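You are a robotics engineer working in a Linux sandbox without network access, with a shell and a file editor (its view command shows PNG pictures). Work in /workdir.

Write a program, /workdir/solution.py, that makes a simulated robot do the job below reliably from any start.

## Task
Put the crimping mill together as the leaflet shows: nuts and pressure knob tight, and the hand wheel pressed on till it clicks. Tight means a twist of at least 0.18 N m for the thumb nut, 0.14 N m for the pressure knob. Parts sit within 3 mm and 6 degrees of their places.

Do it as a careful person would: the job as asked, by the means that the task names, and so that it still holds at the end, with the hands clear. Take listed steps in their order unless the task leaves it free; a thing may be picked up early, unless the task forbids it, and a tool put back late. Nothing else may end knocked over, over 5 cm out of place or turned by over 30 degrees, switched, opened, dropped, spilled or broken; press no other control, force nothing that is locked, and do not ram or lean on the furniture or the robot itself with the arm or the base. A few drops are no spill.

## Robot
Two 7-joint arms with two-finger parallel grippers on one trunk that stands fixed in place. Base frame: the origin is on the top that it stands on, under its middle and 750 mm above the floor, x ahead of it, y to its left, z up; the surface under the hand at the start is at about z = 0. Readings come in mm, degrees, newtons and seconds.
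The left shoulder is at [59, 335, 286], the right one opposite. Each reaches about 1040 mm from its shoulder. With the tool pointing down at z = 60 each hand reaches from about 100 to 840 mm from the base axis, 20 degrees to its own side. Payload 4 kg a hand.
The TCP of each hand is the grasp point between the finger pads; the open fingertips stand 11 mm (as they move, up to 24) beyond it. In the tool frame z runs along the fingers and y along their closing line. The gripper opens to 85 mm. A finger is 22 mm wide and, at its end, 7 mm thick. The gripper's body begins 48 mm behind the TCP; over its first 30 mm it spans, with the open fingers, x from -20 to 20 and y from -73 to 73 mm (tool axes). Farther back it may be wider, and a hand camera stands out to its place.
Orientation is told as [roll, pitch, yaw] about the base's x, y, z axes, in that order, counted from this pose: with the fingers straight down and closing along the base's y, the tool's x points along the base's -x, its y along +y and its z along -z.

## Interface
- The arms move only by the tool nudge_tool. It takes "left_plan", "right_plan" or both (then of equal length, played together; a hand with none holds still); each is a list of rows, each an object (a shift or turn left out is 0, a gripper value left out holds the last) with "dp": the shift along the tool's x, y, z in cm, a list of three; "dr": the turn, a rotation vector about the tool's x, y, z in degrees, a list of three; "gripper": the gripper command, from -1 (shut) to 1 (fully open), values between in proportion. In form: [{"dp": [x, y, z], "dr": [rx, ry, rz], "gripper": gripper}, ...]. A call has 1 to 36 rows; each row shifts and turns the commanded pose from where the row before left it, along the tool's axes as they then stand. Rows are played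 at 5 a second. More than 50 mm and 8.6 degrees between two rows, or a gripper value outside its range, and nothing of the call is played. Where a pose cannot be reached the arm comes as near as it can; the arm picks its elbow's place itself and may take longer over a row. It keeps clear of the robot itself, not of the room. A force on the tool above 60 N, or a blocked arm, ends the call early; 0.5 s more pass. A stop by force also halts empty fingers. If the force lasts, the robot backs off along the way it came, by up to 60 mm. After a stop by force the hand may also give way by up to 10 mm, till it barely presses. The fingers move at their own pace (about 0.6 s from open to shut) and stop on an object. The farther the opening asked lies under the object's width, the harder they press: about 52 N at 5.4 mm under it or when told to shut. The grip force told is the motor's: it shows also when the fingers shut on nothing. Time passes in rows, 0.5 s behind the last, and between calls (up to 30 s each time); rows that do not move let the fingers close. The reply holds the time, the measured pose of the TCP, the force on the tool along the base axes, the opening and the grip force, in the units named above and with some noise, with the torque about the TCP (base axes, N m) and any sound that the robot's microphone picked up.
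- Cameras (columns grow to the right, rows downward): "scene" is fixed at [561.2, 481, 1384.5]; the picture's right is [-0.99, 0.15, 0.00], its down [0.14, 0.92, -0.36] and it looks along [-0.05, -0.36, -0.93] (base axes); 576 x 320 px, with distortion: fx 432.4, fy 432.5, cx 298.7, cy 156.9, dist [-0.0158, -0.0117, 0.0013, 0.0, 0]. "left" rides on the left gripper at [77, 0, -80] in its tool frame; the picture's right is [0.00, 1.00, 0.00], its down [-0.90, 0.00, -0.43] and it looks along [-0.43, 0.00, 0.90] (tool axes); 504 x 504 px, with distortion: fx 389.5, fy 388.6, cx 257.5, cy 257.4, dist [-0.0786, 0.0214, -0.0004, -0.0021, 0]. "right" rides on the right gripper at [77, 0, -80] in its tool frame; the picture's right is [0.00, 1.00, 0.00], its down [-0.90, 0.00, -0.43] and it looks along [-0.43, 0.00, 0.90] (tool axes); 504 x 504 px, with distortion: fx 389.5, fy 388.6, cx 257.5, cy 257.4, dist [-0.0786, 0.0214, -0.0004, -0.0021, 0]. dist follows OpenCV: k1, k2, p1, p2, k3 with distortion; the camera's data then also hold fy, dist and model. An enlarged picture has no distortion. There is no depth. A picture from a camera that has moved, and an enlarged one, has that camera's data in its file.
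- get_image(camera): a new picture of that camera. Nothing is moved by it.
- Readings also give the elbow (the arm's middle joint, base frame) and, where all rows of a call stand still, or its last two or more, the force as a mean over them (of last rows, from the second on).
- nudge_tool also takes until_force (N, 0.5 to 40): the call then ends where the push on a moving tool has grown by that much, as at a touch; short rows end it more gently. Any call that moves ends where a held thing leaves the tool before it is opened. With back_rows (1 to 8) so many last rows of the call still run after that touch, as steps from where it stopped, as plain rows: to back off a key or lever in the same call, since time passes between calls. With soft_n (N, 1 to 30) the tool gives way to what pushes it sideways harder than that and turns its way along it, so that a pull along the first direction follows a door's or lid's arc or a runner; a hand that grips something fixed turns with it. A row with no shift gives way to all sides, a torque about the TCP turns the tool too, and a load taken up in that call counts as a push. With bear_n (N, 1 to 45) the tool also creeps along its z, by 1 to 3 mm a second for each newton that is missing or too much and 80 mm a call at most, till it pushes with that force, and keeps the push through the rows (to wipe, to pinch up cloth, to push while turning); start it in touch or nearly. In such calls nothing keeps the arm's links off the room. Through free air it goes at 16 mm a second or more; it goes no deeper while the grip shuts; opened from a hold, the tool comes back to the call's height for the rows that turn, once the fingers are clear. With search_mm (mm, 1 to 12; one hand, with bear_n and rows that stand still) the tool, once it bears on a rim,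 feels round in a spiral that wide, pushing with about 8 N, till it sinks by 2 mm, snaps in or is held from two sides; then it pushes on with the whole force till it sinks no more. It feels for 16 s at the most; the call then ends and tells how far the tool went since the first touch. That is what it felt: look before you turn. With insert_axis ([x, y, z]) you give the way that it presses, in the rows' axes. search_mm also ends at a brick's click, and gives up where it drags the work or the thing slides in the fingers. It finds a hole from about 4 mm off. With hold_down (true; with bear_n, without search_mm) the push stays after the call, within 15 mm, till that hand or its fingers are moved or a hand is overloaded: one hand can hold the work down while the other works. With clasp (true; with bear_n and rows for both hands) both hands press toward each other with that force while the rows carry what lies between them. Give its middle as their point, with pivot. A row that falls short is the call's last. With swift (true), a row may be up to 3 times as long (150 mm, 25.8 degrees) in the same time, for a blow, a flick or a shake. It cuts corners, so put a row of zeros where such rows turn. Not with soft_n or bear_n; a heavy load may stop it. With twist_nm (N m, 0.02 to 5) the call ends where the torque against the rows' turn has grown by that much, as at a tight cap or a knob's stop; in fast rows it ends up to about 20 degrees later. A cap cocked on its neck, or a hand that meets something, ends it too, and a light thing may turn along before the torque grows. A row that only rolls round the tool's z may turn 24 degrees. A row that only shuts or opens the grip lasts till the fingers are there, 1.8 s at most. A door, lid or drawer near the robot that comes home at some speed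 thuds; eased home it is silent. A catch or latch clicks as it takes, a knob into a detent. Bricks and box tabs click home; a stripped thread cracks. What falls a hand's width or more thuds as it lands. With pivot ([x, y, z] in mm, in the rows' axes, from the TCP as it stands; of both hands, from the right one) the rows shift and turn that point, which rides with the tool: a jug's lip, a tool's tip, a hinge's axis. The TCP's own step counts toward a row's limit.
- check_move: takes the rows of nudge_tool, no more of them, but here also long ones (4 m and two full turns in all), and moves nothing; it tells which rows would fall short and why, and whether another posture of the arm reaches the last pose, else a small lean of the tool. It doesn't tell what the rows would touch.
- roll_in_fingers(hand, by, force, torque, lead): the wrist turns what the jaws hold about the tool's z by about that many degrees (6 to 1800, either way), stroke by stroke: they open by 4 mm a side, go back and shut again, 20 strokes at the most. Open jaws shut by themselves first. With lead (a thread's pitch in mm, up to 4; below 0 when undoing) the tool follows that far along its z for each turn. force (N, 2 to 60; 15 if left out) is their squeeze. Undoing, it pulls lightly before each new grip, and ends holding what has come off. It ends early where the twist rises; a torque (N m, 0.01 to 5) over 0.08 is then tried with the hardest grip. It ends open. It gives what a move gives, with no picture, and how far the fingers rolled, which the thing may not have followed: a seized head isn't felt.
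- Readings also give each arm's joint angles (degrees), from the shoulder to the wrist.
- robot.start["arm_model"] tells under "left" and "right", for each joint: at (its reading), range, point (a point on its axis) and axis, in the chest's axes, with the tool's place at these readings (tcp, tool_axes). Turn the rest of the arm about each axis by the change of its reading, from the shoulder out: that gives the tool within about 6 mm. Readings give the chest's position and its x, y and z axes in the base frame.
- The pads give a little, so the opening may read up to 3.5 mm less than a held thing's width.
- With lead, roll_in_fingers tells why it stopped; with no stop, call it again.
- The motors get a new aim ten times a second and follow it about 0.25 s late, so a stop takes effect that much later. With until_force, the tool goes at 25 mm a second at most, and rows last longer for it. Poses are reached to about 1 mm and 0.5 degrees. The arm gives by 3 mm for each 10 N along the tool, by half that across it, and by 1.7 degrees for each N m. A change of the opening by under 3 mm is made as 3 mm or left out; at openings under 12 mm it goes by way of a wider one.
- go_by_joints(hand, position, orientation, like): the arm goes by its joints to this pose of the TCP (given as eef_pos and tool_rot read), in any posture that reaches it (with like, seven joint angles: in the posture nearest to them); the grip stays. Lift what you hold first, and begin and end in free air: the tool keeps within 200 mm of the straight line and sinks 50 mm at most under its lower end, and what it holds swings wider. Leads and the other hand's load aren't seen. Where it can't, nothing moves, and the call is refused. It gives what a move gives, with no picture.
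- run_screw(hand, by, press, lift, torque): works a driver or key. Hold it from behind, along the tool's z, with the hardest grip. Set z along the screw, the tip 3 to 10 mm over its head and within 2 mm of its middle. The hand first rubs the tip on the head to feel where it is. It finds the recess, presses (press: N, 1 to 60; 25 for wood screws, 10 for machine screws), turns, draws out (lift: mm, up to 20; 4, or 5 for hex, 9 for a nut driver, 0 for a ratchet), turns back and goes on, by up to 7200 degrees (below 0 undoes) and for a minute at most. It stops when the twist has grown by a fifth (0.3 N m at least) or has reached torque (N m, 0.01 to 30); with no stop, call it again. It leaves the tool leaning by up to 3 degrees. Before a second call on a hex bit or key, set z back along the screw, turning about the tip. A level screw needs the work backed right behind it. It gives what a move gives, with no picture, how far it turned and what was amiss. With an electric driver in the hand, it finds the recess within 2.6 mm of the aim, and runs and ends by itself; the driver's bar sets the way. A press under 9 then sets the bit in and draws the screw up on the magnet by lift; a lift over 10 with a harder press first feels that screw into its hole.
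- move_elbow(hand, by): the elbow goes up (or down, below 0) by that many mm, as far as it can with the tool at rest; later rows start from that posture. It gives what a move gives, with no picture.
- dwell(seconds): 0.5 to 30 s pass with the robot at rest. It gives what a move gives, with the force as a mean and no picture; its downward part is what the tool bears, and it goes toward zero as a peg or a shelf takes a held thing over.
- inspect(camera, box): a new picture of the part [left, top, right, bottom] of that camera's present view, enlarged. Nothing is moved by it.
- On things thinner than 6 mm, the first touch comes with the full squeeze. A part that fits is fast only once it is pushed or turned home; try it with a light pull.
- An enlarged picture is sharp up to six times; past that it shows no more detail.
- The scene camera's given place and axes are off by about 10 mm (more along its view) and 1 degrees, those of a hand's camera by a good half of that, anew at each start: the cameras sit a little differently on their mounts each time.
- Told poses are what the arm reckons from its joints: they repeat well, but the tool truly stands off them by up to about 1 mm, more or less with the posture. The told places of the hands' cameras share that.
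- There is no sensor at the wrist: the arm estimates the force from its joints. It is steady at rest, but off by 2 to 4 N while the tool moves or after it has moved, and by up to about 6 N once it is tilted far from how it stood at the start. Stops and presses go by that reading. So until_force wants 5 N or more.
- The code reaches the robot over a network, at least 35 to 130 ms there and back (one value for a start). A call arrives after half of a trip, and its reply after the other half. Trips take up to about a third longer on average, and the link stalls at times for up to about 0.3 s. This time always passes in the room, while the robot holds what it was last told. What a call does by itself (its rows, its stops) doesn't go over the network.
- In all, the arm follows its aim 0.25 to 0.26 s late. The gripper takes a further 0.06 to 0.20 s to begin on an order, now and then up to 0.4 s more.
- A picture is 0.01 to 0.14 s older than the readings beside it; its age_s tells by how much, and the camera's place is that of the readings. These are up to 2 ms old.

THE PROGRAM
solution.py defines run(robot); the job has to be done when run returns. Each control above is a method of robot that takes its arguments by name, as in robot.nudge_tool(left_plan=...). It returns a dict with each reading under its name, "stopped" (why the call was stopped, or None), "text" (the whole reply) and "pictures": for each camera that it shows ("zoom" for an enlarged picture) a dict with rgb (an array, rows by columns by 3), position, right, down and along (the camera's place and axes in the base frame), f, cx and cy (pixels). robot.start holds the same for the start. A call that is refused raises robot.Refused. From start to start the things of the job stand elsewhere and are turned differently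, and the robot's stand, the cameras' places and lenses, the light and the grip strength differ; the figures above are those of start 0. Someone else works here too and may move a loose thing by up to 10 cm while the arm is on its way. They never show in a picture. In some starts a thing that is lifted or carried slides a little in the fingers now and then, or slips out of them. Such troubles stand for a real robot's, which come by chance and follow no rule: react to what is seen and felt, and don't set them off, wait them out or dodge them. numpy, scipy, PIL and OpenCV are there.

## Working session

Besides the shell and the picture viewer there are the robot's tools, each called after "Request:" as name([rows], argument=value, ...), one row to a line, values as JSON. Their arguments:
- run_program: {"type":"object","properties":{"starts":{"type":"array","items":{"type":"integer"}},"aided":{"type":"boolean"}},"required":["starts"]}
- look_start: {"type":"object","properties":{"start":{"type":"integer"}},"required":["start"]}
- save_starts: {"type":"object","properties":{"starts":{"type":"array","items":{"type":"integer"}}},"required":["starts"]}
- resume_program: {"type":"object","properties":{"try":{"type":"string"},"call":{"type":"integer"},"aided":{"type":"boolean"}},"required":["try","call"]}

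Start 0 reads:
time_s: 0.0
left_eef_pos: [421.0, 184.4, 294.0]
left_tool_rot: [0.0, 0.0, 0.0]
left_wrist_force: [0.0, 0.0, 0.0]
left_moment: [0.0, 0.0, 0.0]
left_width: 85.1
left_grip_force: 0.1
left_joint angles: [-13.5, 17.8, -46.8, 93.9, 13.3, 74.2, 144.4]
left_elbow: [179.0, 365.9, 687.8]
right_eef_pos: [469.1, -274.2, 350.6]
right_tool_rot: [0.0, -0.1, 0.0]
right_wrist_force: [0.0, 0.0, 0.0]
right_moment: [0.0, 0.0, 0.0]
right_width: 85.1
right_grip_force: 0.1
right_joint angles: [-36.2, 27.8, -71.1, 81.0, 26.3, 89.3, 146.9]
right_elbow: [209.1, -450.8, 661.0]
chest position: [-0.2, 0.1, 285.9]
chest axes: [[1.0, 0.0002, 0.0], [-0.0002, 1.0, 0.0], [0.0, 0.0, 1.0]]
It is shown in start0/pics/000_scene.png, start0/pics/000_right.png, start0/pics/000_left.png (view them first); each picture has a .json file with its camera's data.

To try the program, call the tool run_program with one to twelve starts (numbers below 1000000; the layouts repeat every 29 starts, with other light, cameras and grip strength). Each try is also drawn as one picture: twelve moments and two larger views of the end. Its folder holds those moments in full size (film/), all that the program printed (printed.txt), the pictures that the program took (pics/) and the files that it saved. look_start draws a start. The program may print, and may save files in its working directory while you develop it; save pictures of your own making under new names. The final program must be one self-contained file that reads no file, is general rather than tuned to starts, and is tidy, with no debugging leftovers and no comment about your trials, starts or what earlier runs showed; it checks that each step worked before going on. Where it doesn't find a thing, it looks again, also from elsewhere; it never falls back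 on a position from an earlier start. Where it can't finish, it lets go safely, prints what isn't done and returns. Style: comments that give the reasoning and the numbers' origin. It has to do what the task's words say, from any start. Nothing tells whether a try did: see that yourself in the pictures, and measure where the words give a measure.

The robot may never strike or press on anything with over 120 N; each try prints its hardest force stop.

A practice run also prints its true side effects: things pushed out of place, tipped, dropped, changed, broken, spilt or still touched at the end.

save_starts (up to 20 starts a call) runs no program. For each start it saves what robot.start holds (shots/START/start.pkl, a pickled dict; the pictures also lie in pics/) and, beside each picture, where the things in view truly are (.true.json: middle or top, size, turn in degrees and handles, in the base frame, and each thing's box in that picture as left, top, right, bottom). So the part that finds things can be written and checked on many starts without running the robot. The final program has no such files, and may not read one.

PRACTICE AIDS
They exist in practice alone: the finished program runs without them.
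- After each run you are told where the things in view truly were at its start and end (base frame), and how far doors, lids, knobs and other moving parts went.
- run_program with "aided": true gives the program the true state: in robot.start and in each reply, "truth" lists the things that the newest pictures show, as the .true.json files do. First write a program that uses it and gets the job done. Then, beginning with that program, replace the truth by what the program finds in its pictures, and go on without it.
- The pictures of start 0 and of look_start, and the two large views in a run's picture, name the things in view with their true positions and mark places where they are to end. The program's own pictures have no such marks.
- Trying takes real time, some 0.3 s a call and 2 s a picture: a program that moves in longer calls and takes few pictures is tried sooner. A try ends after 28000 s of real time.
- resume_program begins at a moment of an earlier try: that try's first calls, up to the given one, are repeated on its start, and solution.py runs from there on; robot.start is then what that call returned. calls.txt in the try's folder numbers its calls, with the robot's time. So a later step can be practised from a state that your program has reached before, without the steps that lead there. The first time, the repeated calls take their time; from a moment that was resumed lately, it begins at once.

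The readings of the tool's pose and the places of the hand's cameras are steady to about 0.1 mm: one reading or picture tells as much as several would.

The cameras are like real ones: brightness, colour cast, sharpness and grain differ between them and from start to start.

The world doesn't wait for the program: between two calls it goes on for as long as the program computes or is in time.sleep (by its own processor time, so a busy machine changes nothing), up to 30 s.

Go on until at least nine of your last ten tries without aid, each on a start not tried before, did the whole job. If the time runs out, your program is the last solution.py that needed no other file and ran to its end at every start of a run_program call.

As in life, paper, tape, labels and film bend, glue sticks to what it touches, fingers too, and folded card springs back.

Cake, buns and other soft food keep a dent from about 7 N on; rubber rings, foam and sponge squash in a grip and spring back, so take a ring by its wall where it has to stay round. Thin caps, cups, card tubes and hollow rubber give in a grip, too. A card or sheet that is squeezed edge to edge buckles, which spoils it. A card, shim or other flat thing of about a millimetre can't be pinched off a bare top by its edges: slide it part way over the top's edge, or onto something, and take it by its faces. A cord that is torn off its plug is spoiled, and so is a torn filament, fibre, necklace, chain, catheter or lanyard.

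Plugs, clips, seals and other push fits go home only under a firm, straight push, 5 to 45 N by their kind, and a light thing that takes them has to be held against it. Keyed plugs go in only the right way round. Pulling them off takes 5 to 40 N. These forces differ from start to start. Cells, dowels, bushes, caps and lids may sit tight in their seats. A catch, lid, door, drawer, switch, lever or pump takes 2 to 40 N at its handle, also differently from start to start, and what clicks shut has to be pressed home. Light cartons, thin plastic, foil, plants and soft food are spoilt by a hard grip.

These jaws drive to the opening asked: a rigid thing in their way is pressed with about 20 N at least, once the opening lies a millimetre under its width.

```bash
cd /workdir; ls -laR . | head -50; nproc; free -g; python3 -c "import cv2, scipy, numpy; print(cv2.__version__, scipy.__version__, numpy.__version__)"; for f in start0/pics/*.json; do echo $f; cat $f; echo; done
```

```text
.:
total 16
drwxr-xr-x  4 agent agent 4096 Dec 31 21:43 .
drwxr-xr-x 22 root  root  4096 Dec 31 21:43 ..
drwxr-xr-x  2 agent agent 4096 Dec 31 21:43 pics
drwxr-xr-x  3 agent agent 4096 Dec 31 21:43 start0

./pics:
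total 8
drwxr-xr-x 2 agent agent 4096 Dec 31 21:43 .
drwxr-xr-x 4 agent agent 4096 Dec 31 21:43 ..

./start0:
total 12
drwxr-xr-x 3 agent agent 4096 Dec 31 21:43 .
drwxr-xr-x 4 agent agent 4096 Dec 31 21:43 ..
drwxr-xr-x 2 agent agent 4096 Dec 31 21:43 pics

./start0/pics:
total 1144
drwxr-xr-x 2 agent agent   4096 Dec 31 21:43 .
drwxr-xr-x 3 agent agent   4096 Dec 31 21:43 ..
-rw-r--r-- 1 agent agent    271 Jan  1  1970 000_left.json
-rw-r--r-- 1 agent agent 411587 Jan  1  1970 000_left.png
-rw-r--r-- 1 agent agent    269 Jan  1  1970 000_right.json
-rw-r--r-- 1 agent agent 389482 Jan  1  1970 000_right.png
-rw-r--r-- 1 agent agent    271 Jan  1  1970 000_scene.json
-rw-r--r-- 1 agent agent 340781 Jan  1  1970 000_scene.png
2
               total        used        free      shared  buff/cache   available
Mem:               3           0           3           0           0           3
Swap:              0           0           0
4.12.0 1.16.1 2.3.5
start0/pics/000_left.json
{"position": [344.0, 184.8, 373.5], "right": [-0.001, 1.0, 0.0008], "down": [0.9029, 0.0005, 0.4299], "along": [0.4299, 0.0011, -0.9029], "f": 389.5, "cx": 257.5, "cy": 257.4, "fy": 388.6, "dist": [-0.0786, 0.0214, -0.0004, -0.0021, 0], "model": "radial", "age_s": 0.096}
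start0/pics/000_right.json
{"position": [392.0, -275.4, 430.2], "right": [-0.0003, 1.0, 0.0005], "down": [0.9022, -0.0, 0.4313], "along": [0.4313, 0.0006, -0.9022], "f": 389.5, "cx": 257.5, "cy": 257.4, "fy": 388.6, "dist": [-0.0786, 0.0214, -0.0004, -0.0021, 0], "model": "radial", "age_s": 0.1}
start0/pics/000_scene.json
{"position": [561.2, 481.0, 1384.5], "right": [-0.9886, 0.1503, 0.0], "down": [0.1403, 0.9226, -0.3592], "along": [-0.054, -0.3552, -0.9332], "f": 432.4, "cx": 298.7, "cy": 156.9, "fy": 432.5, "dist": [-0.0158, -0.0117, 0.0013, 0.0, 0], "model": "radial", "age_s": 0.084}
```

View /workdir/start0/pics/000_scene.png

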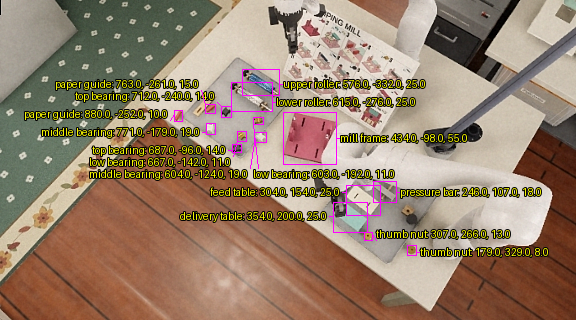

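View /workdir/start0/pics/000_right.png

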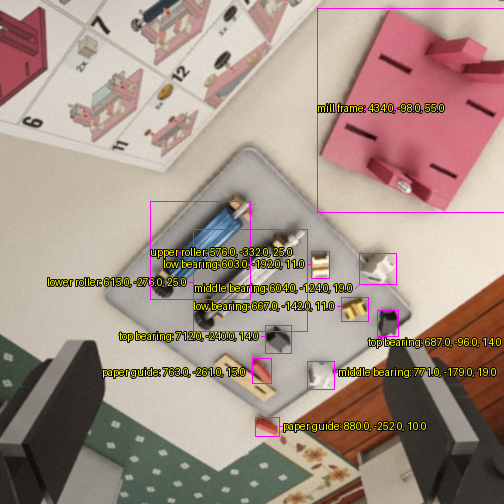

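View /workdir/start0/pics/000_left.png

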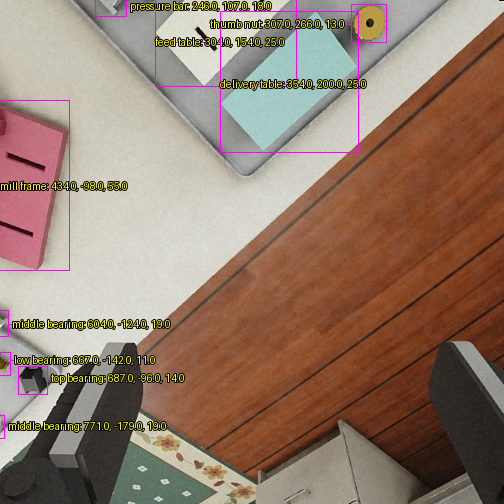

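Request:
save_starts(starts=[0,1,2,3,4,5,6,7,8,9,10,11,12,13,14,15,16,17,18,19])

```text
shots/0: start.pkl, pics/000_scene.true.json, pics/000_right.true.json, pics/000_left.true.json
shots/1: start.pkl, pics/000_scene.true.json, pics/000_right.true.json, pics/000_left.true.json
shots/2: start.pkl, pics/000_scene.true.json, pics/000_right.true.json, pics/000_left.true.json
shots/3: start.pkl, pics/000_scene.true.json, pics/000_right.true.json, pics/000_left.true.json
shots/4: start.pkl, pics/000_scene.true.json, pics/000_right.true.json, pics/000_left.true.json
shots/5: start.pkl, pics/000_scene.true.json, pics/000_right.true.json, pics/000_left.true.json
shots/6: start.pkl, pics/000_scene.true.json, pics/000_right.true.json, pics/000_left.true.json
shots/7: start.pkl, pics/000_scene.true.json, pics/000_right.true.json, pics/000_left.true.json
shots/8: start.pkl, pics/000_scene.true.json, pics/000_right.true.json, pics/000_left.true.json
shots/9: start.pkl, pics/000_scene.true.json, pics/000_right.true.json, pics/000_left.true.json
shots/10: start.pkl, pics/000_scene.true.json, pics/000_right.true.json, pics/000_left.true.json
shots/11: start.pkl, pics/000_scene.true.json, pics/000_right.true.json, pics/000_left.true.json
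shots/12: start.pkl, pics/000_scene.true.json, pics/000_right.true.json, pics/000_left.true.json
shots/13: start.pkl, pics/000_scene.true.json, pics/000_right.true.json, pics/000_left.true.json
shots/14: start.pkl, pics/000_scene.true.json, pics/000_right.true.json, pics/000_left.true.json
shots/15: start.pkl, pics/000_scene.true.json, pics/000_right.true.json, pics/000_left.true.json
shots/16: start.pkl, pics/000_scene.true.json, pics/000_right.true.json, pics/000_left.true.json
shots/17: start.pkl, pics/000_scene.true.json, pics/000_right.true.json, pics/000_left.true.json
shots/18: start.pkl, pics/000_scene.true.json, pics/000_right.true.json, pics/000_left.true.json
shots/19: start.pkl, pics/000_scene.true.json, pics/000_right.true.json, pics/000_left.true.json
```

Request:
save_starts(starts=[20,21,22,23,24,25,26,27,28])

```text
shots/20: start.pkl, pics/000_scene.true.json, pics/000_right.true.json, pics/000_left.true.json
shots/21: start.pkl, pics/000_scene.true.json, pics/000_right.true.json, pics/000_left.true.json
shots/22: start.pkl, pics/000_scene.true.json, pics/000_right.true.json, pics/000_left.true.json
shots/23: start.pkl, pics/000_scene.true.json, pics/000_right.true.json, pics/000_left.true.json
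shots/24: start.pkl, pics/000_scene.true.json, pics/000_right.true.json, pics/000_left.true.json
shots/25: start.pkl, pics/000_scene.true.json, pics/000_right.true.json, pics/000_left.true.json
shots/26: start.pkl, pics/000_scene.true.json, pics/000_right.true.json, pics/000_left.true.json
shots/27: start.pkl, pics/000_scene.true.json, pics/000_right.true.json, pics/000_left.true.json
shots/28: start.pkl, pics/000_scene.true.json, pics/000_right.true.json, pics/000_left.true.json
```

```bash
cd /workdir; ls -R shots/0; cat shots/0/pics/000_scene.true.json; echo; cat shots/0/pics/000_left.true.json; python3 -c "
import pickle
d=pickle.load(open('shots/0/start.pkl','rb'))
for k,v in d.items():
    if k!='pictures': print(k, repr(v))
for k,v in d['pictures'].items(): print(k, {a:(b if a!='rgb' else b.shape) for a,b in v.items()})
"; pip list 2>/dev/null
```

```text
shots/0:
pics
start.pkl

shots/0/pics:
000_left.json
000_left.png
000_left.true.json
000_right.json
000_right.png
000_right.true.json
000_scene.json
000_scene.png
000_scene.true.json
{"time_s": 0.0, "things": [{"name": "mill frame", "centre": [434.0, -98.0, 55.0], "size": [150.0, 160.0, 110.0], "yaw": 158.0, "tilt": 0, "foot_top_z": [0.0, 110.0], "box": [283, 112, 336, 164]}, {"name": "low bearing", "centre": [667.0, -142.0, 11.0], "size": [19.0, 28.0, 12.0], "yaw": -153.0, "tilt": 0, "foot_top_z": [5.0, 17.0], "box": [237, 131, 246, 141]}, {"name": "low bearing", "centre": [603.0, -192.0, 11.0], "size": [19.0, 28.0, 12.0], "yaw": 96.0, "tilt": 0, "foot_top_z": [5.0, 17.0], "box": [253, 117, 263, 124]}, {"name": "middle bearing", "centre": [771.0, -179.0, 19.0], "size": [19.0, 28.0, 27.0], "yaw": -14.0, "tilt": 0, "foot_top_z": [5.0, 32.0], "box": [206, 123, 215, 134]}, {"name": "middle bearing", "centre": [604.0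, -124.0, 19.0], "size": [19.0, 28.0, 27.0], "yaw": -136.0, "tilt": 27, "foot_top_z": [0.0, 37.0], "box": [254, 132, 266, 142]}, {"name": "top bearing", "centre": [687.0, -96.0, 14.0], "size": [19.0, 28.0, 18.0], "yaw": 91.0, "tilt": 0, "foot_top_z": [5.0, 23.0], "box": [232, 144, 241, 152]}, {"name": "top bearing", "centre": [712.0, -240.0, 14.0], "size": [19.0, 28.0, 18.0], "yaw": -44.0, "tilt": 0, "foot_top_z": [5.0, 23.0], "box": [221, 106, 231, 117]}, {"name": "lower roller", "centre": [615.0, -276.0, 25.0], "size": [27.0, 27.0, 175.0], "yaw": -135.0, "tilt": 90, "foot_top_z": [10.0, 40.0], "box": [231, 82, 272, 111]}, {"name": "upper roller", "centre": [576.0, -332.0, 25.0], "size": [27.0, 27.0, 153.0], "yaw": -135.0, "tilt": 90, "foot_top_z": [10.0, 40.0], "box": [242, 69, 279, 95]}, {"name": "pressure bar", "centre": [246.0, 107.0, 18.0], "size": [141.0, 28.0, 8.0], "yaw": 133.0, "tilt": 0, "foot_top_z": [14.0, 22.0], "box": [373, 181, 396, 202]}, {"name": "feed table", "centre": [304.0, 154.0, 25.0], "size": [96.0, 50.0, 41.0], "yaw": 133.0, "tilt": 0, "foot_top_z": [5.0, 46.0], "box": [346, 185, 380, 215]}, {"name": "delivery table", "centre": [354.0, 200.0, 25.0], "size": [96.0, 50.0, 41.0], "yaw": 133.0, "tilt": 0, "foot_top_z": [5.0, 46.0], "box": [333, 202, 367, 232]}, {"name": "paper guide", "centre": [880.0, -252.0, 10.0], "size": [8.0, 38.0, 20.0], "yaw": -32.0, "tilt": 0, "foot_top_z": [0.0, 20.0], "box": [174, 110, 182, 121]}, {"name": "paper guide", "centre": [763.0, -261.0, 15.0], "size": [8.0, 38.0, 20.0], "yaw": -57.0, "tilt": 0, "foot_top_z": [5.0, 25.0], "box": [205, 104, 215, 113]}, {"name": "thumb nut", "centre": [307.0, 266.0, 13.0], "size": [26.0, 26.0, 15.0], "yaw": 157.0, "tilt": 0, "foot_top_z": [5.0, 20.0], "box": [364, 232, 372, 240]}, {"name":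 "thumb nut", "centre": [179.0, 329.0, 8.0], "size": [26.0, 26.0, 15.0], "yaw": -48.0, "tilt": 0, "foot_top_z": [0.0, 15.0], "box": [407, 245, 416, 255]}]}
{"time_s": 0.0, "things": [{"name": "mill frame", "centre": [434.0, -98.0, 55.0], "size": [150.0, 160.0, 110.0], "yaw": 158.0, "tilt": 0, "foot_top_z": [0.0, 110.0], "box": [-8, 100, 69, 270]}, {"name": "low bearing", "centre": [667.0, -142.0, 11.0], "size": [19.0, 28.0, 12.0], "yaw": -153.0, "tilt": 0, "foot_top_z": [5.0, 17.0], "box": [-7, 352, 10, 375]}, {"name": "low bearing", "centre": [603.0, -192.0, 11.0], "size": [19.0, 28.0, 12.0], "yaw": 96.0, "tilt": 0, "foot_top_z": [5.0, 17.0]}, {"name": "middle bearing", "centre": [771.0, -179.0, 19.0], "size": [19.0, 28.0, 27.0], "yaw": -14.0, "tilt": 0, "foot_top_z": [5.0, 32.0], "box": [-5, 415, 4, 438]}, {"name": "middle bearing", "centre": [604.0, -124.0, 19.0], "size": [19.0, 28.0, 27.0], "yaw": -136.0, "tilt": 27, "foot_top_z": [0.0, 37.0], "box": [-8, 310, 8, 336]}, {"name": "top bearing", "centre": [687.0, -96.0, 14.0], "size": [19.0, 28.0, 18.0], "yaw": 91.0, "tilt": 0, "foot_top_z": [5.0, 23.0], "box": [18, 366, 47, 394]}, {"name": "top bearing", "centre": [712.0, -240.0, 14.0], "size": [19.0, 28.0, 18.0], "yaw": -44.0, "tilt": 0, "foot_top_z": [5.0, 23.0]}, {"name": "lower roller", "centre": [615.0, -276.0, 25.0], "size": [27.0, 27.0, 175.0], "yaw": -135.0, "tilt": 90, "foot_top_z": [10.0, 40.0]}, {"name": "upper roller", "centre": [576.0, -332.0, 25.0], "size": [27.0, 27.0, 153.0], "yaw": -135.0, "tilt": 90, "foot_top_z": [10.0, 40.0]}, {"name": "pressure bar", "centre": [246.0, 107.0, 18.0], "size": [141.0, 28.0, 8.0], "yaw": 133.0, "tilt": 0, "foot_top_z": [14.0, 22.0], "box": [95, -5, 126, 16]}, {"name": "feed table", "centre": [304.0, 154.0, 25.0], "size":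 [96.0, 50.0, 41.0], "yaw": 133.0, "tilt": 0, "foot_top_z": [5.0, 46.0], "box": [155, -6, 296, 86]}, {"name": "delivery table", "centre": [354.0, 200.0, 25.0], "size": [96.0, 50.0, 41.0], "yaw": 133.0, "tilt": 0, "foot_top_z": [5.0, 46.0], "box": [220, 11, 358, 152]}, {"name": "paper guide", "centre": [880.0, -252.0, 10.0], "size": [8.0, 38.0, 20.0], "yaw": -32.0, "tilt": 0, "foot_top_z": [0.0, 20.0]}, {"name": "paper guide", "centre": [763.0, -261.0, 15.0], "size": [8.0, 38.0, 20.0], "yaw": -57.0, "tilt": 0, "foot_top_z": [5.0, 25.0]}, {"name": "thumb nut", "centre": [307.0, 266.0, 13.0], "size": [26.0, 26.0, 15.0], "yaw": 157.0, "tilt": 0, "foot_top_z": [5.0, 20.0], "box": [351, 4, 386, 42]}, {"name": "thumb nut", "centre": [179.0, 329.0, 8.0], "size": [26.0, 26.0, 15.0], "yaw": -48.0, "tilt": 0, "foot_top_z": [0.0, 15.0]}]}stopped None
text 'time_s: 0.0\nleft_eef_pos: [421.0, 184.4, 294.0]\nleft_tool_rot: [0.0, 0.0, 0.0]\nleft_wrist_force: [0.0, 0.0, 0.0]\nleft_moment: [0.0, 0.0, 0.0]\nleft_width: 85.1\nleft_grip_force: 0.1\nleft_joint angles: [-13.5, 17.8, -46.8, 93.9, 13.3, 74.2, 144.4]\nleft_elbow: [179.0, 365.9, 687.8]\nright_eef_pos: [469.1, -274.2, 350.6]\nright_tool_rot: [0.0, -0.1, 0.0]\nright_wrist_force: [0.0, 0.0, 0.0]\nright_moment: [0.0, 0.0, 0.0]\nright_width: 85.1\nright_grip_force: 0.1\nright_joint angles: [-36.2, 27.8, -71.1, 81.0, 26.3, 89.3, 146.9]\nright_elbow: [209.1, -450.8, 661.0]\nchest position: [-0.2, 0.1, 285.9]\nchest axes: [[1.0, 0.0002, 0.0], [-0.0002, 1.0, 0.0], [0.0, 0.0, 1.0]]'
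time_s 0.0
left_eef_pos [421.0, 184.4, 294.0]
left_tool_rot [0.0, 0.0, 0.0]
left_wrist_force [0.0, 0.0, 0.0]
left_moment [0.0, 0.0, 0.0]
left_width 85.1
left_grip_force 0.1
left_joint angles [-13.5, 17.8, -46.8, 93.9, 13.3, 74.2, 144.4]
left_elbow [179.0, 365.9, 687.8]
right_eef_pos [469.1, -274.2, 350.6]
right_tool_rot [0.0, -0.1, 0.0]
right_wrist_force [0.0, 0.0, 0.0]
right_moment [0.0, 0.0, 0.0]
right_width 85.1
right_grip_force 0.1
right_joint angles [-36.2, 27.8, -71.1, 81.0, 26.3, 89.3, 146.9]
right_elbow [209.1, -450.8, 661.0]
chest position [-0.2, 0.1, 285.9]
chest axes [[1.0, 0.0002, 0.0], [-0.0002, 1.0, 0.0], [0.0, 0.0, 1.0]]
arm_model {'left': {'at': [-13.48, 17.77, -46.75, 93.91, 13.35, 74.16, 144.4], 'range': [[-175.0, 175.0], [-126.0, 126.0], [-175.0, 175.0], [2.0, 145.0], [-175.0, 175.0], [-117.0, 117.0], [-175.0, 175.0]], 'point': [[60.0, 330.0, -128.3], [58.7, 335.2, 0.0], [119.7, 356.4, 200.4], [178.9, 366.1, 402.1], [338.6, 244.1, 346.6], [421.4, 184.7, 317.6], [421.1, 184.5, 150.1]], 'axis': [[0.0, 0.0, -1.0], [-0.2331, 0.9725, 0.0], [0.2968, 0.0711, 0.9523], [0.5149, 0.8279, -0.2223], [0.7822, -0.5598, -0.2735], [0.582, 0.8132, -0.0003], [-0.0007, 0.0001, -1.0]], 'slides': [False, False, False, False, False, False, False], 'tcp': [421.0, 184.6, 8.1], 'tool_axes': [[-1.0, -0.0002, 0.0007], [-0.0002, 1.0, 0.0001], [-0.0007, 0.0001, -1.0]]}, 'right': {'at': [-36.17, 27.84, -71.14, 81.03, 26.27, 89.32, 146.94], 'range': [[-175.0, 175.0], [-126.0, 126.0], [-175.0, 175.0], [2.0, 145.0], [-175.0, 175.0], [-117.0, 117.0], [-175.0, 175.0]], 'point': [[60.0, -330.0, -128.3], [56.8, -334.3, 0.0], [132.4, -397.5, 186.1], [208.6, -450.6, 374.9], [380.2, -332.2, 375.4], [469.0, -274.4, 374.2], [469.0, -274.3, 206.8]], 'axis': [[0.0, 0.0, 1.0], [0.5902, 0.8073, 0.0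], [-0.377, 0.2756, -0.8843], [-0.4847, 0.7548, 0.4419], [-0.8384, -0.5449, 0.0112], [-0.545, 0.8384, -0.0008], [-0.001, 0.0003, 1.0]], 'slides': [False, False, False, False, False, False, False], 'tcp': [469.2, -274.3, 64.7], 'tool_axes': [[-1.0, 0.0006, -0.001], [0.0006, 1.0, -0.0003], [0.001, -0.0003, -1.0]]}}
scene {'position': array([ 561.2,  481. , 1384.5]), 'right': array([-0.9886,  0.1503,  0.    ]), 'down': array([ 0.1403,  0.9226, -0.3592]), 'along': array([-0.054 , -0.3552, -0.9332]), 'f': 432.4, 'cx': 298.7, 'cy': 156.9, 'fy': 432.5, 'dist': array([-0.0158, -0.0117,  0.0013,  0.    ,  0.    ]), 'model': 'radial', 'age_s': 0.084, 'rgb': (320, 576, 3)}
right {'position': array([ 392. , -275.4,  430.2]), 'right': array([-3.e-04,  1.e+00,  5.e-04]), 'down': array([ 0.9022, -0.    ,  0.4313]), 'along': array([ 4.313e-01,  6.000e-04, -9.022e-01]), 'f': 389.5, 'cx': 257.5, 'cy': 257.4, 'fy': 388.6, 'dist': array([-0.0786,  0.0214, -0.0004, -0.0021,  0.    ]), 'model': 'radial', 'age_s': 0.1, 'rgb': (504, 504, 3)}
left {'position': array([344. , 184.8, 373.5]), 'right': array([-1.e-03,  1.e+00,  8.e-04]), 'down': array([9.029e-01, 5.000e-04, 4.299e-01]), 'along': array([ 0.4299,  0.0011, -0.9029]), 'f': 389.5, 'cx': 257.5, 'cy': 257.4, 'fy': 388.6, 'dist': array([-0.0786,  0.0214, -0.0004, -0.0021,  0.    ]), 'model': 'radial', 'age_s': 0.096, 'rgb': (504, 504, 3)}
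```

View /tmp/sc0.png

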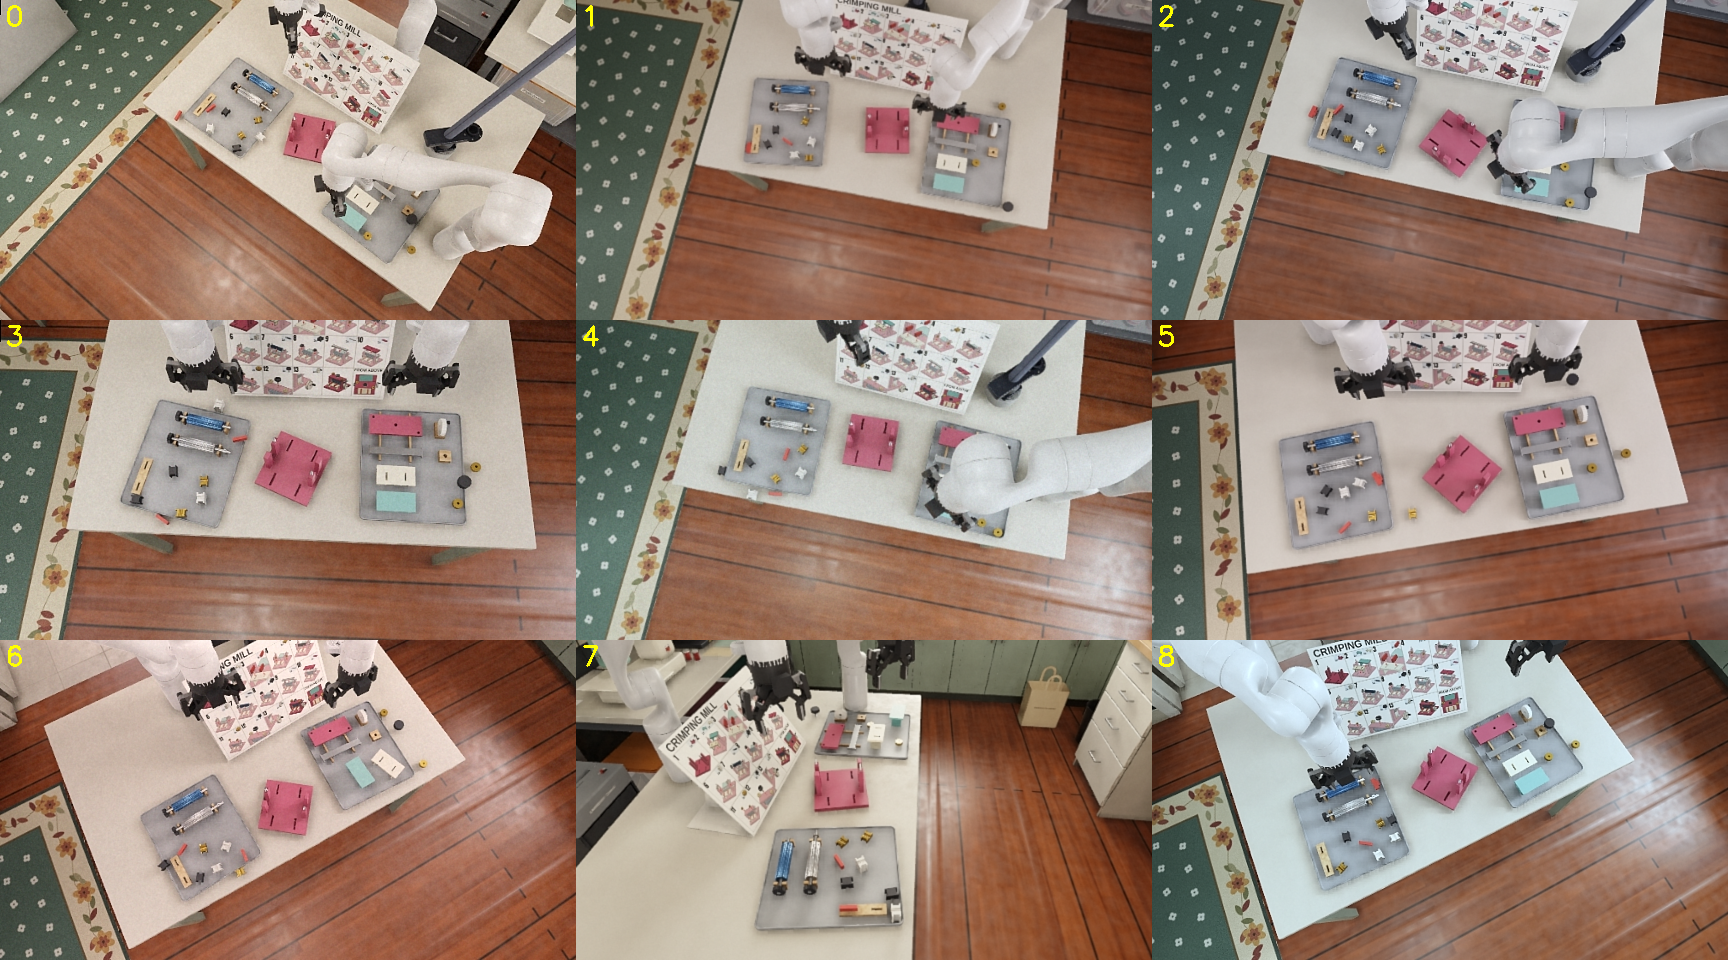

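View /tmp/sc9.png

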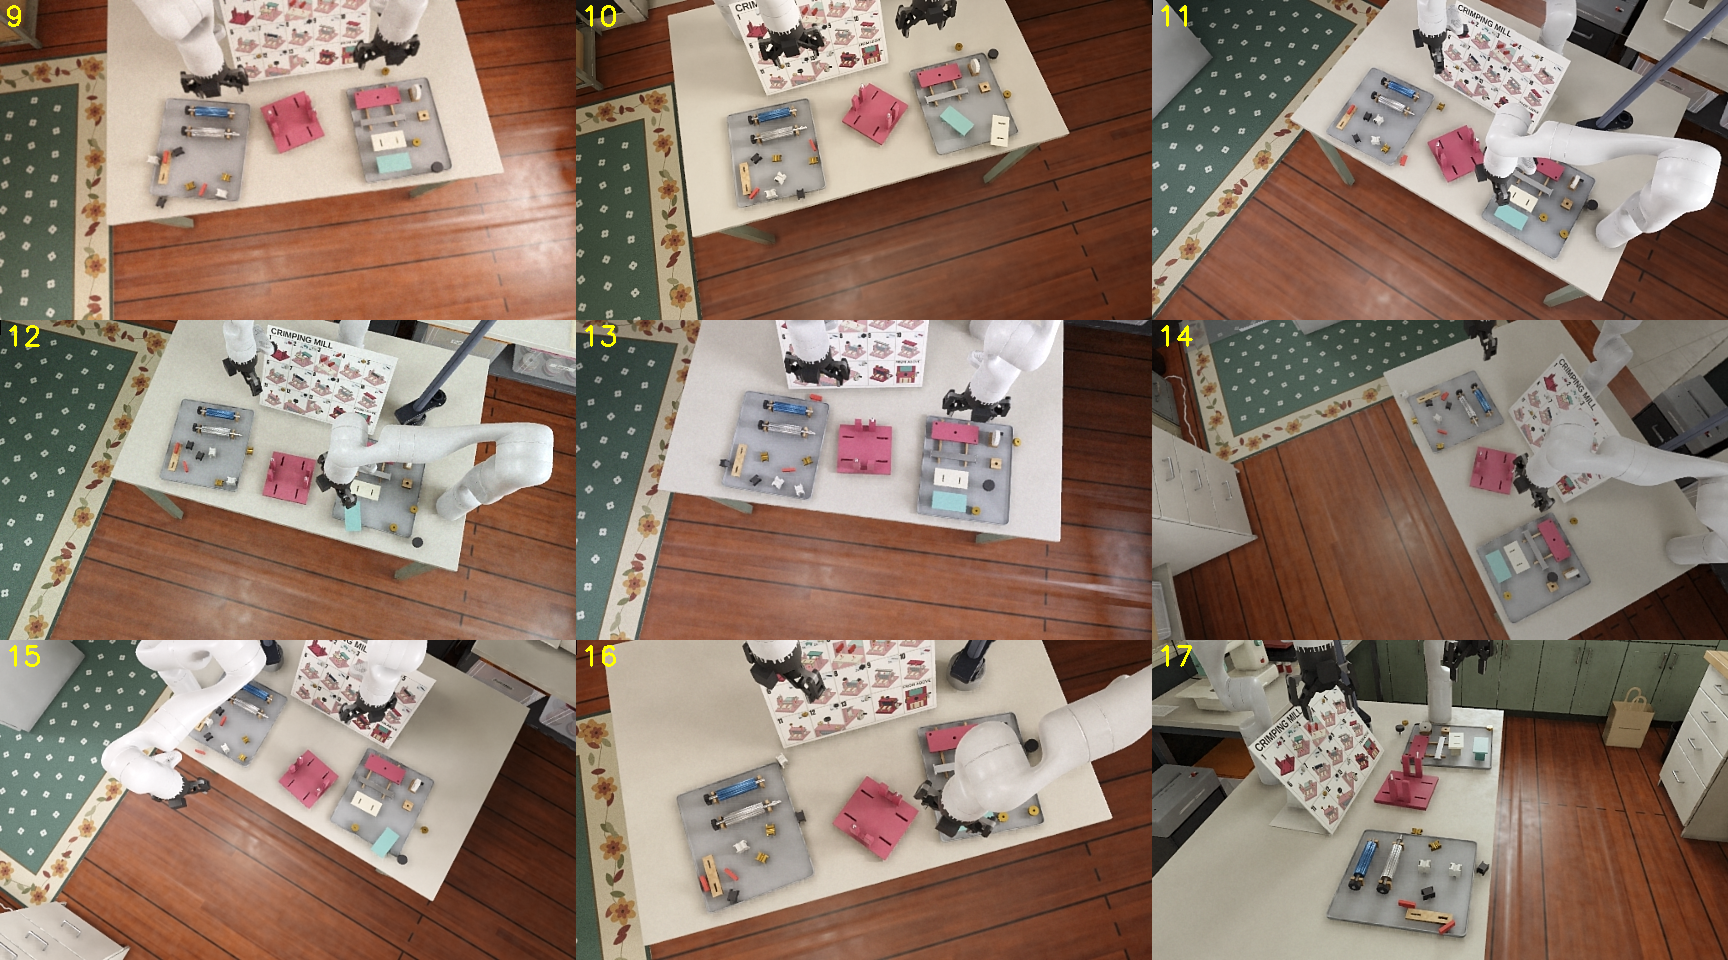

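View /tmp/sc18.png

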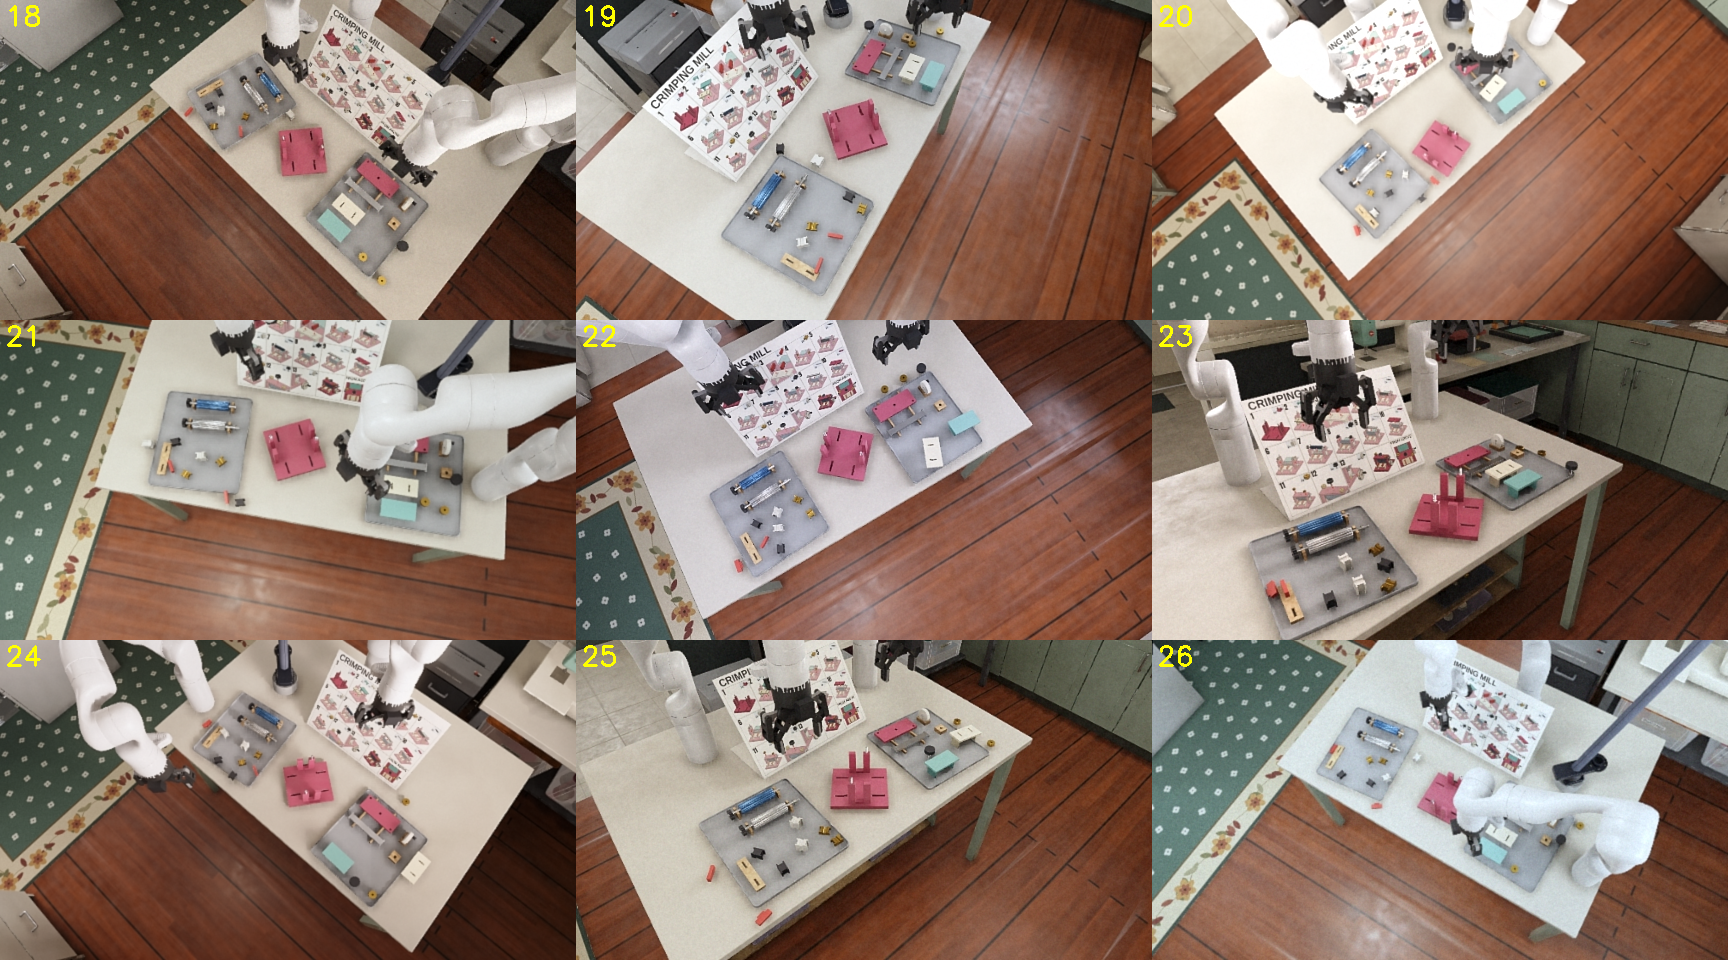

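```bash
cd /workdir; python3 -c "
import json,collections
T=collections.defaultdict(list)
for i in range(29):
    th={}
    for c in ('scene','left','right'):
        for t in json.load(open(f'shots/{i}/pics/000_{c}.true.json'))['things']:
            th[(t['name'],tuple(t['centre']))]=t
    for t in th.values(): T[t['name']].append((i,t))
for n,l in T.items():
    print(n,len(l),set(tuple(t['size']) for i,t in l), set(k for i,t in l for k in t))
    print('   ', ' '.join(f\"{i}:{int(t['centre'][0])},{int(t['centre'][1])},{int(t['centre'][2])}/{int(t['yaw'])}\"+(f\"/T{t['tilt']}\" if t['tilt'] not in (0,) else '') for i,t in l))
"
```

```text
mill frame 29 {(150.0, 160.0, 110.0)} {'box', 'yaw', 'size', 'centre', 'tilt', 'foot_top_z', 'name'}
    0:434,-98,55/158 1:445,-24,55/99 2:477,-14,55/20 3:544,-120,55/-112 4:434,-94,55/136 5:556,2,55/40 6:582,-204,55/-128 7:432,0,55/58 8:512,21,55/34 9:487,-171,55/-74 10:499,21,55/-138 11:465,-53,55/-168 12:478,-23,55/-42 13:530,-2,55/5 14:515,-215,55/-38 15:494,24,55/-146 16:468,-10,55/-5 17:382,-23,55/131 18:526,-159,55/139 19:462,-63,55/-87 20:533,-31,55/148 21:460,-86,55/-18 22:502,-85,55/-132 23:582,-20,55/129 24:436,57,55/-175 25:493,-50,55/-39 26:437,-33,55/46 27:409,-66,55/-146 28:490,-129,55/176
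low bearing 58 {(19.0, 28.0, 12.0)} {'box', 'yaw', 'size', 'centre', 'tilt', 'foot_top_z', 'name'}
    0:667,-142,11/-153 0:603,-192,11/96 1:591,-267,11/-167 1:467,-309,11/78 2:676,-118,11/175 2:746,-203,11/-130 3:591,-352,11/-83 3:677,-401,11/3 4:619,-193,11/109 4:734,-161,11/-173 5:632,-253,11/88 5:642,-147,6/-91 6:692,-420,6/-4 6:574,-486,11/76 7:625,-53,11/-158 7:601,-110,11/-166 8:628,-370,11/-157 8:557,-218,11/92 9:649,-496,11/-164 9:637,-388,11/-25 10:601,-204,11/174 10:563,-312,11/-10 11:698,-126,11/133 11:477,-243,6/138 12:693,-123,11/51 12:549,-176,6/-38 13:593,-296,11/-72 13:589,-167,11/31 14:700,-532,6/-7 14:654,-387,11/71 15:358,-190,11/131 15:295,-164,11/-73 16:694,-200,11/-174 16:627,-219,11/129 17:552,-97,6/-45 17:625,-88,11/171 18:675,-444,11/-128 18:572,-393,11/-67 19:708,-107,11/53 19:717,-242,11/-23 20:705,-277,11/157 20:636,-216,11/-103 21:766,-201,11/27 21:661,-177,11/-85 22:617,-275,11/-83 22:559,-289,11/-51 23:678,-261,11/22 23:574,-221,11/-174 24:336,-178,11/12 24:311,-118,11/56 25:557,-217,11/-46 25:602,-211,11/179 26:673,-254,11/-167 26:627,-237,11/-130 27:652,-109,11/65 27:787,-172,11/-69 28:595,-300,11/10 28:544,-284,11/-148
middle bearing 58 {(19.0, 28.0, 27.0)} {'box', 'yaw', 'size', 'centre', 'tilt', 'foot_top_z', 'name'}
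    0:771,-179,19/-14 0:604,-124,19/-136/T27 1:537,-270,19/-97 1:592,-316,19/13 2:728,-164,19/126 2:672,-185,19/113 3:374,-333,14/-102 3:640,-351,19/-86 4:818,-159,14/-44 4:663,-131,19/115 5:540,-275,19/-25 5:561,-317,19/98 6:651,-474,19/-6 6:605,-423,19/-135 7:831,-134,19/-126 7:690,-117,19/-103 8:645,-258,19/93 8:619,-196,19/175 9:559,-597,20/-15 9:685,-403,19/-22 10:630,-312,19/-133 10:671,-347,19/1 11:725,-161,19/73 11:702,-236,19/129 12:655,-105,19/51 12:665,-229,19/145 13:667,-240,19/69 13:680,-173,19/-63 14:615,-494,19/-152 14:691,-651,14/-85 15:313,-241,19/-71 15:198,-283,19/47 16:697,-256,19/61 16:461,-290,14/-23 17:724,-96,19/130 17:671,-149,19/140 18:619,-467,19/-48 18:460,-281,14/173/T90 19:536,-189,9/136/T90 19:753,-272,19/176 20:636,-153,19/-94 20:773,-254,19/137 21:813,-348,14/-129/T90 21:700,-220,19/-118 22:563,-361,19/-136 22:609,-380,19/-24 23:646,-306,19/76 23:572,-295,19/86 24:214,-240,19/125 24:273,-165,19/56 25:563,-289,19/133 25:495,-262,19/120 26:627,-163,19/-74 26:505,-215,14/134 27:681,-82,19/50 27:594,-127,19/31 28:700,-367,14/-6 28:623,-265,19/16
top bearing 58 {(19.0, 28.0, 18.0)} {'box', 'yaw', 'size', 'centre', 'tilt', 'foot_top_z', 'name'}
    0:687,-96,14/91 0:712,-240,14/-44 1:570,-417,14/-52 1:515,-401,14/102 2:766,-239,14/121 2:710,-259,14/136 3:648,-520,14/-4 3:568,-435,14/99 4:774,-249,14/-170 4:857,-275,9/137 5:546,-367,14/-132 5:598,-382,14/-19 6:649,-532,14/57 6:564,-611,16/-164 7:789,-110,14/-30 7:705,-170,14/148 8:551,-324,14/80 8:564,-184,14/94 9:539,-524,14/-160 9:687,-583,9/-118 10:694,-263,15/87/T31 10:548,-372,14/30 11:789,-188,14/-168 11:738,-262,14/143 12:708,-242,14/129 12:721,-294,14/-44 13:668,-308,14/50 13:629,-408,15/-1/T31 14:617,-574,14/-105 14:551,-530,14/138 15:250,-295,14/21 15:164,-233,14/37 16:561,-174,9/138 16:804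,-209,14/-72 17:736,-183,14/-17 17:753,-34,9/19 18:635,-512,14/73 18:573,-528,14/-19 19:467,-284,9/77 19:667,-131,14/-42 20:719,-91,9/42 20:704,-209,14/-149 21:740,-307,14/68 21:681,-40,9/-120 22:667,-403,14/67 22:561,-434,14/125 23:637,-366,14/76 23:629,-235,14/-66 24:322,-264,14/8 24:388,-211,16/-128 25:587,-360,14/85 25:511,-384,14/125 26:782,-220,14/120 26:686,-162,14/41 27:744,-191,14/121 27:702,-240,14/47 28:693,-268,9/20 28:541,-452,14/33
lower roller 29 {(27.0, 27.0, 175.0)} {'box', 'yaw', 'size', 'centre', 'tilt', 'foot_top_z', 'name'}
    0:615,-276,25/-135/T90 1:429,-352,25/-173/T90 2:611,-266,25/-139/T90 3:496,-372,25/168/T90 4:615,-276,25/-135/T90 5:481,-322,25/-177/T90 6:483,-457,25/-177/T90 7:610,-198,25/-127/T90 8:474,-275,25/177/T90 9:496,-422,25/168/T90 10:491,-287,25/178/T90 11:640,-282,25/-132/T90 12:615,-290,25/-130/T90 13:502,-242,25/178/T90 14:489,-481,25/180/T90 15:178,-128,25/137/T90 16:622,-289,25/-130/T90 17:615,-206,25/-135/T90 18:496,-422,25/168/T90 19:638,-286,25/-134/T90 20:620,-286,25/-132/T90 21:626,-287,25/-131/T90 22:497,-364,25/-177/T90 23:494,-283,25/171/T90 24:211,-116,25/141/T90 25:433,-301,25/180/T90 26:626,-310,25/-129/T90 27:589,-227,25/-136/T90 28:476,-352,25/-178/T90
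upper roller 29 {(27.0, 27.0, 153.0)} {'box', 'yaw', 'size', 'centre', 'tilt', 'foot_top_z', 'name'}
    0:576,-332,25/-135/T90 1:364,-371,25/-173/T90 2:568,-318,25/-139/T90 3:428,-369,25/168/T90 4:576,-332,25/-135/T90 5:415,-337,25/-177/T90 6:417,-471,25/-177/T90 7:579,-258,25/-127/T90 8:407,-283,25/177/T90 9:428,-419,25/168/T90 10:423,-296,25/178/T90 11:604,-339,25/-132/T90 12:581,-348,25/-130/T90 13:435,-250,25/178/T90 14:422,-492,25/180/T90 15:122,-90,25/137/T90 16:588,-347,25/-130/T90 17:576,-261,25/-135/T90 18:428,-419,25/168/T90 19:599,-341,25/-134/T90 20:584,-343,25/-132/T90 21:590,-345,25/-131/T90 22:431,-379,25/-177/T90 23:426,-283,25/171/T90 24:152,-82,25/141/T90 25:366,-312,25/180/T90 26:592,-369,25/-129/T90 27:549,-282,25/-136/T90 28:409,-365,25/-178/T90
pressure bar 29 {(141.0, 28.0, 8.0)} {'box', 'yaw', 'size', 'centre', 'tilt', 'foot_top_z', 'name'}
    0:246,107,18/133 1:454,210,18/90 2:258,122,18/137 3:490,147,18/89 4:258,109,18/131 5:520,239,18/92 6:501,46,18/87 7:257,181,18/135 8:508,242,18/93 9:521,106,18/92 10:504,260,18/90 11:254,113,18/135 12:231,97,18/135 13:519,264,18/90 14:521,103,18/89 15:582,248,18/47 16:243,111,18/130 17:264,183,18/137 18:498,87,18/91 19:263,110,18/139 20:241,128,18/131 21:228,138,18/136 22:517,137,18/91 23:487,207,18/89 24:617,239,18/42 25:447,199,18/87 26:238,96,18/133 27:243,116,18/135 28:504,160,18/90
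feed table 29 {(96.0, 50.0, 41.0)} {'box', 'yaw', 'size', 'centre', 'tilt', 'foot_top_z', 'name'}
    0:304,154,25/133 1:529,205,25/90 2:313,174,25/137 3:565,141,25/89 4:318,155,25/131 5:595,237,25/92 6:624,143,25/20 7:313,230,25/135 8:584,241,25/93 9:596,104,25/92 10:673,369,23/155/T4 11:310,162,25/135 12:288,146,25/135 13:594,258,25/90 14:596,97,25/89 15:633,193,25/47 16:275,166,25/123 17:290,235,25/142 18:573,83,25/91 19:316,163,25/139 20:306,150,25/-38 21:284,188,25/136 22:650,148,25/-24 23:562,200,25/89 24:758,378,20/133 25:546,344,23/-98/T4 26:297,143,25/133 27:300,140,25/136 28:578,198,25/90
delivery table 29 {(96.0, 50.0, 41.0)} {'box', 'yaw', 'size', 'centre', 'tilt', 'foot_top_z', 'name'}
    0:354,200,25/133 1:597,205,25/90 2:359,224,25/137 3:633,140,25/89 4:369,200,25/131 5:663,240,25/92 6:606,50,25/-178 7:256,374,25/-49 8:652,244,25/93 9:664,106,25/92 10:606,252,25/-148 11:358,210,25/135 12:368,199,23/-119/T4 13:662,258,25/90 14:664,97,25/89 15:776,219,23/-53/T4 16:355,200,25/130 17:364,285,25/137 18:641,84,25/91 19:361,215,25/139 20:352,218,25/131 21:332,237,25/136 22:616,289,23/-92/T4 23:630,199,25/89 24:709,130,25/42 25:589,186,25/87 26:347,189,25/133 27:277,311,23/-142/T4 28:647,155,25/90
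paper guide 58 {(8.0, 38.0, 20.0)} {'box', 'yaw', 'size', 'centre', 'tilt', 'foot_top_z', 'name'}
    0:880,-252,10/-32 0:763,-261,15/-57 1:550,-351,15/-24 1:594,-480,10/-83/T65 2:722,-300,15/106 2:794,-342,4/-41/T90 3:697,-446,10/-31 3:471,-267,15/-165/T1 4:760,-122,10/-127 4:668,-206,15/129 5:532,-226,9/118/T90 5:652,-327,15/-143 6:548,-543,15/30 6:655,-386,15/86 7:649,-153,15/83 7:760,-205,16/143 8:595,-280,15/-34 8:433,-181,9/-79/T90 9:665,-457,15/-120 9:553,-561,16/78 10:554,-195,15/-79 10:655,-396,15/-141 11:649,-73,4/147/T90 11:789,-302,16/138 12:767,-228,15/168 12:765,-304,16/140 13:625,-215,15/-168 13:383,-177,4/170/T90 14:623,-435,15/-132 14:546,-580,9/117/T90 15:300,-336,10/-32 15:206,-229,15/-129 16:764,-240,15/-9 16:815,-283,15/-34 17:831,-199,16/0/T3 17:734,-238,15/-48 18:700,-551,10/99 18:624,-361,15/141 19:759,-190,15/154 19:819,-246,15/56/T3 20:653,-52,4/144/T90 20:839,-314,4/167/T90 21:789,-246,15/166 21:704,-75,12/-27/T16 22:645,-537,4/85/T90 22:624,-436,15/-146 23:536,-438,10/81/T65 23:558,-419,16/81 24:376,-129,15/108/T1 24:162,-309,4/-145/T90 25:657,-456,4/-7/T90 25:489,-497,10/50 26:682,-76,4/73/T90 26:796,-334,10/-39/T65 27:811,-313,10/-112 27:697,-148,15/-41 28:582,-438,15/162 28:642,-354,15/-152
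thumb nut 31 {(26.0, 26.0, 15.0)} {'yaw', 'size', 'centre', 'tilt', 'foot_top_z', 'name'}
    0:307,266,13/157 0:179,329,8/-48 1:506,288,13/1 2:288,327,13/17/T3 3:625,302,13/-153 4:282,339,13/23 5:597,353,13/147 6:674,259,8/8 7:229,270,13/125 8:599,346,13/42 9:604,196,13/82 10:551,453,8/111 11:254,233,13/127 12:267,296,13/-134 13:674,344,13/-129 14:678,195,13/-63 15:770,373,8/22 16:255,325,13/0 17:258,422,13/152/T6 18:647,212,13/-84 19:201,206,13/49 20:267,340,13/-93 21:217,312,13/24 22:367,218,8/-140 23:537,402,8/-111 24:830,231,13/63 25:463,407,8/27 26:22,175,8/38 26:285,262,13/169 27:322,228,13/53 28:679,329,14/124
top yoke 27 {(140.0, 56.0, 8.0)} {'box', 'yaw', 'size', 'centre', 'tilt', 'foot_top_z', 'name'}
    1:379,210,18/90 2:207,67,18/137 3:415,149,18/89 4:201,60,18/131 5:445,236,18/92 6:427,49,18/87 7:204,127,18/135 8:434,239,18/93 9:446,104,18/92 10:429,260,18/90 11:200,60,18/135 12:178,44,18/135 13:444,264,18/90 14:446,104,18/89 15:527,298,18/47 16:186,62,18/130 17:213,128,18/137 18:423,87,18/91 19:214,54,18/139 20:184,79,18/131 21:176,84,18/136 22:442,135,18/91 23:412,208,18/89 24:567,295,18/42 25:372,203,18/87 27:190,63,18/135 28:429,160,18/90
```

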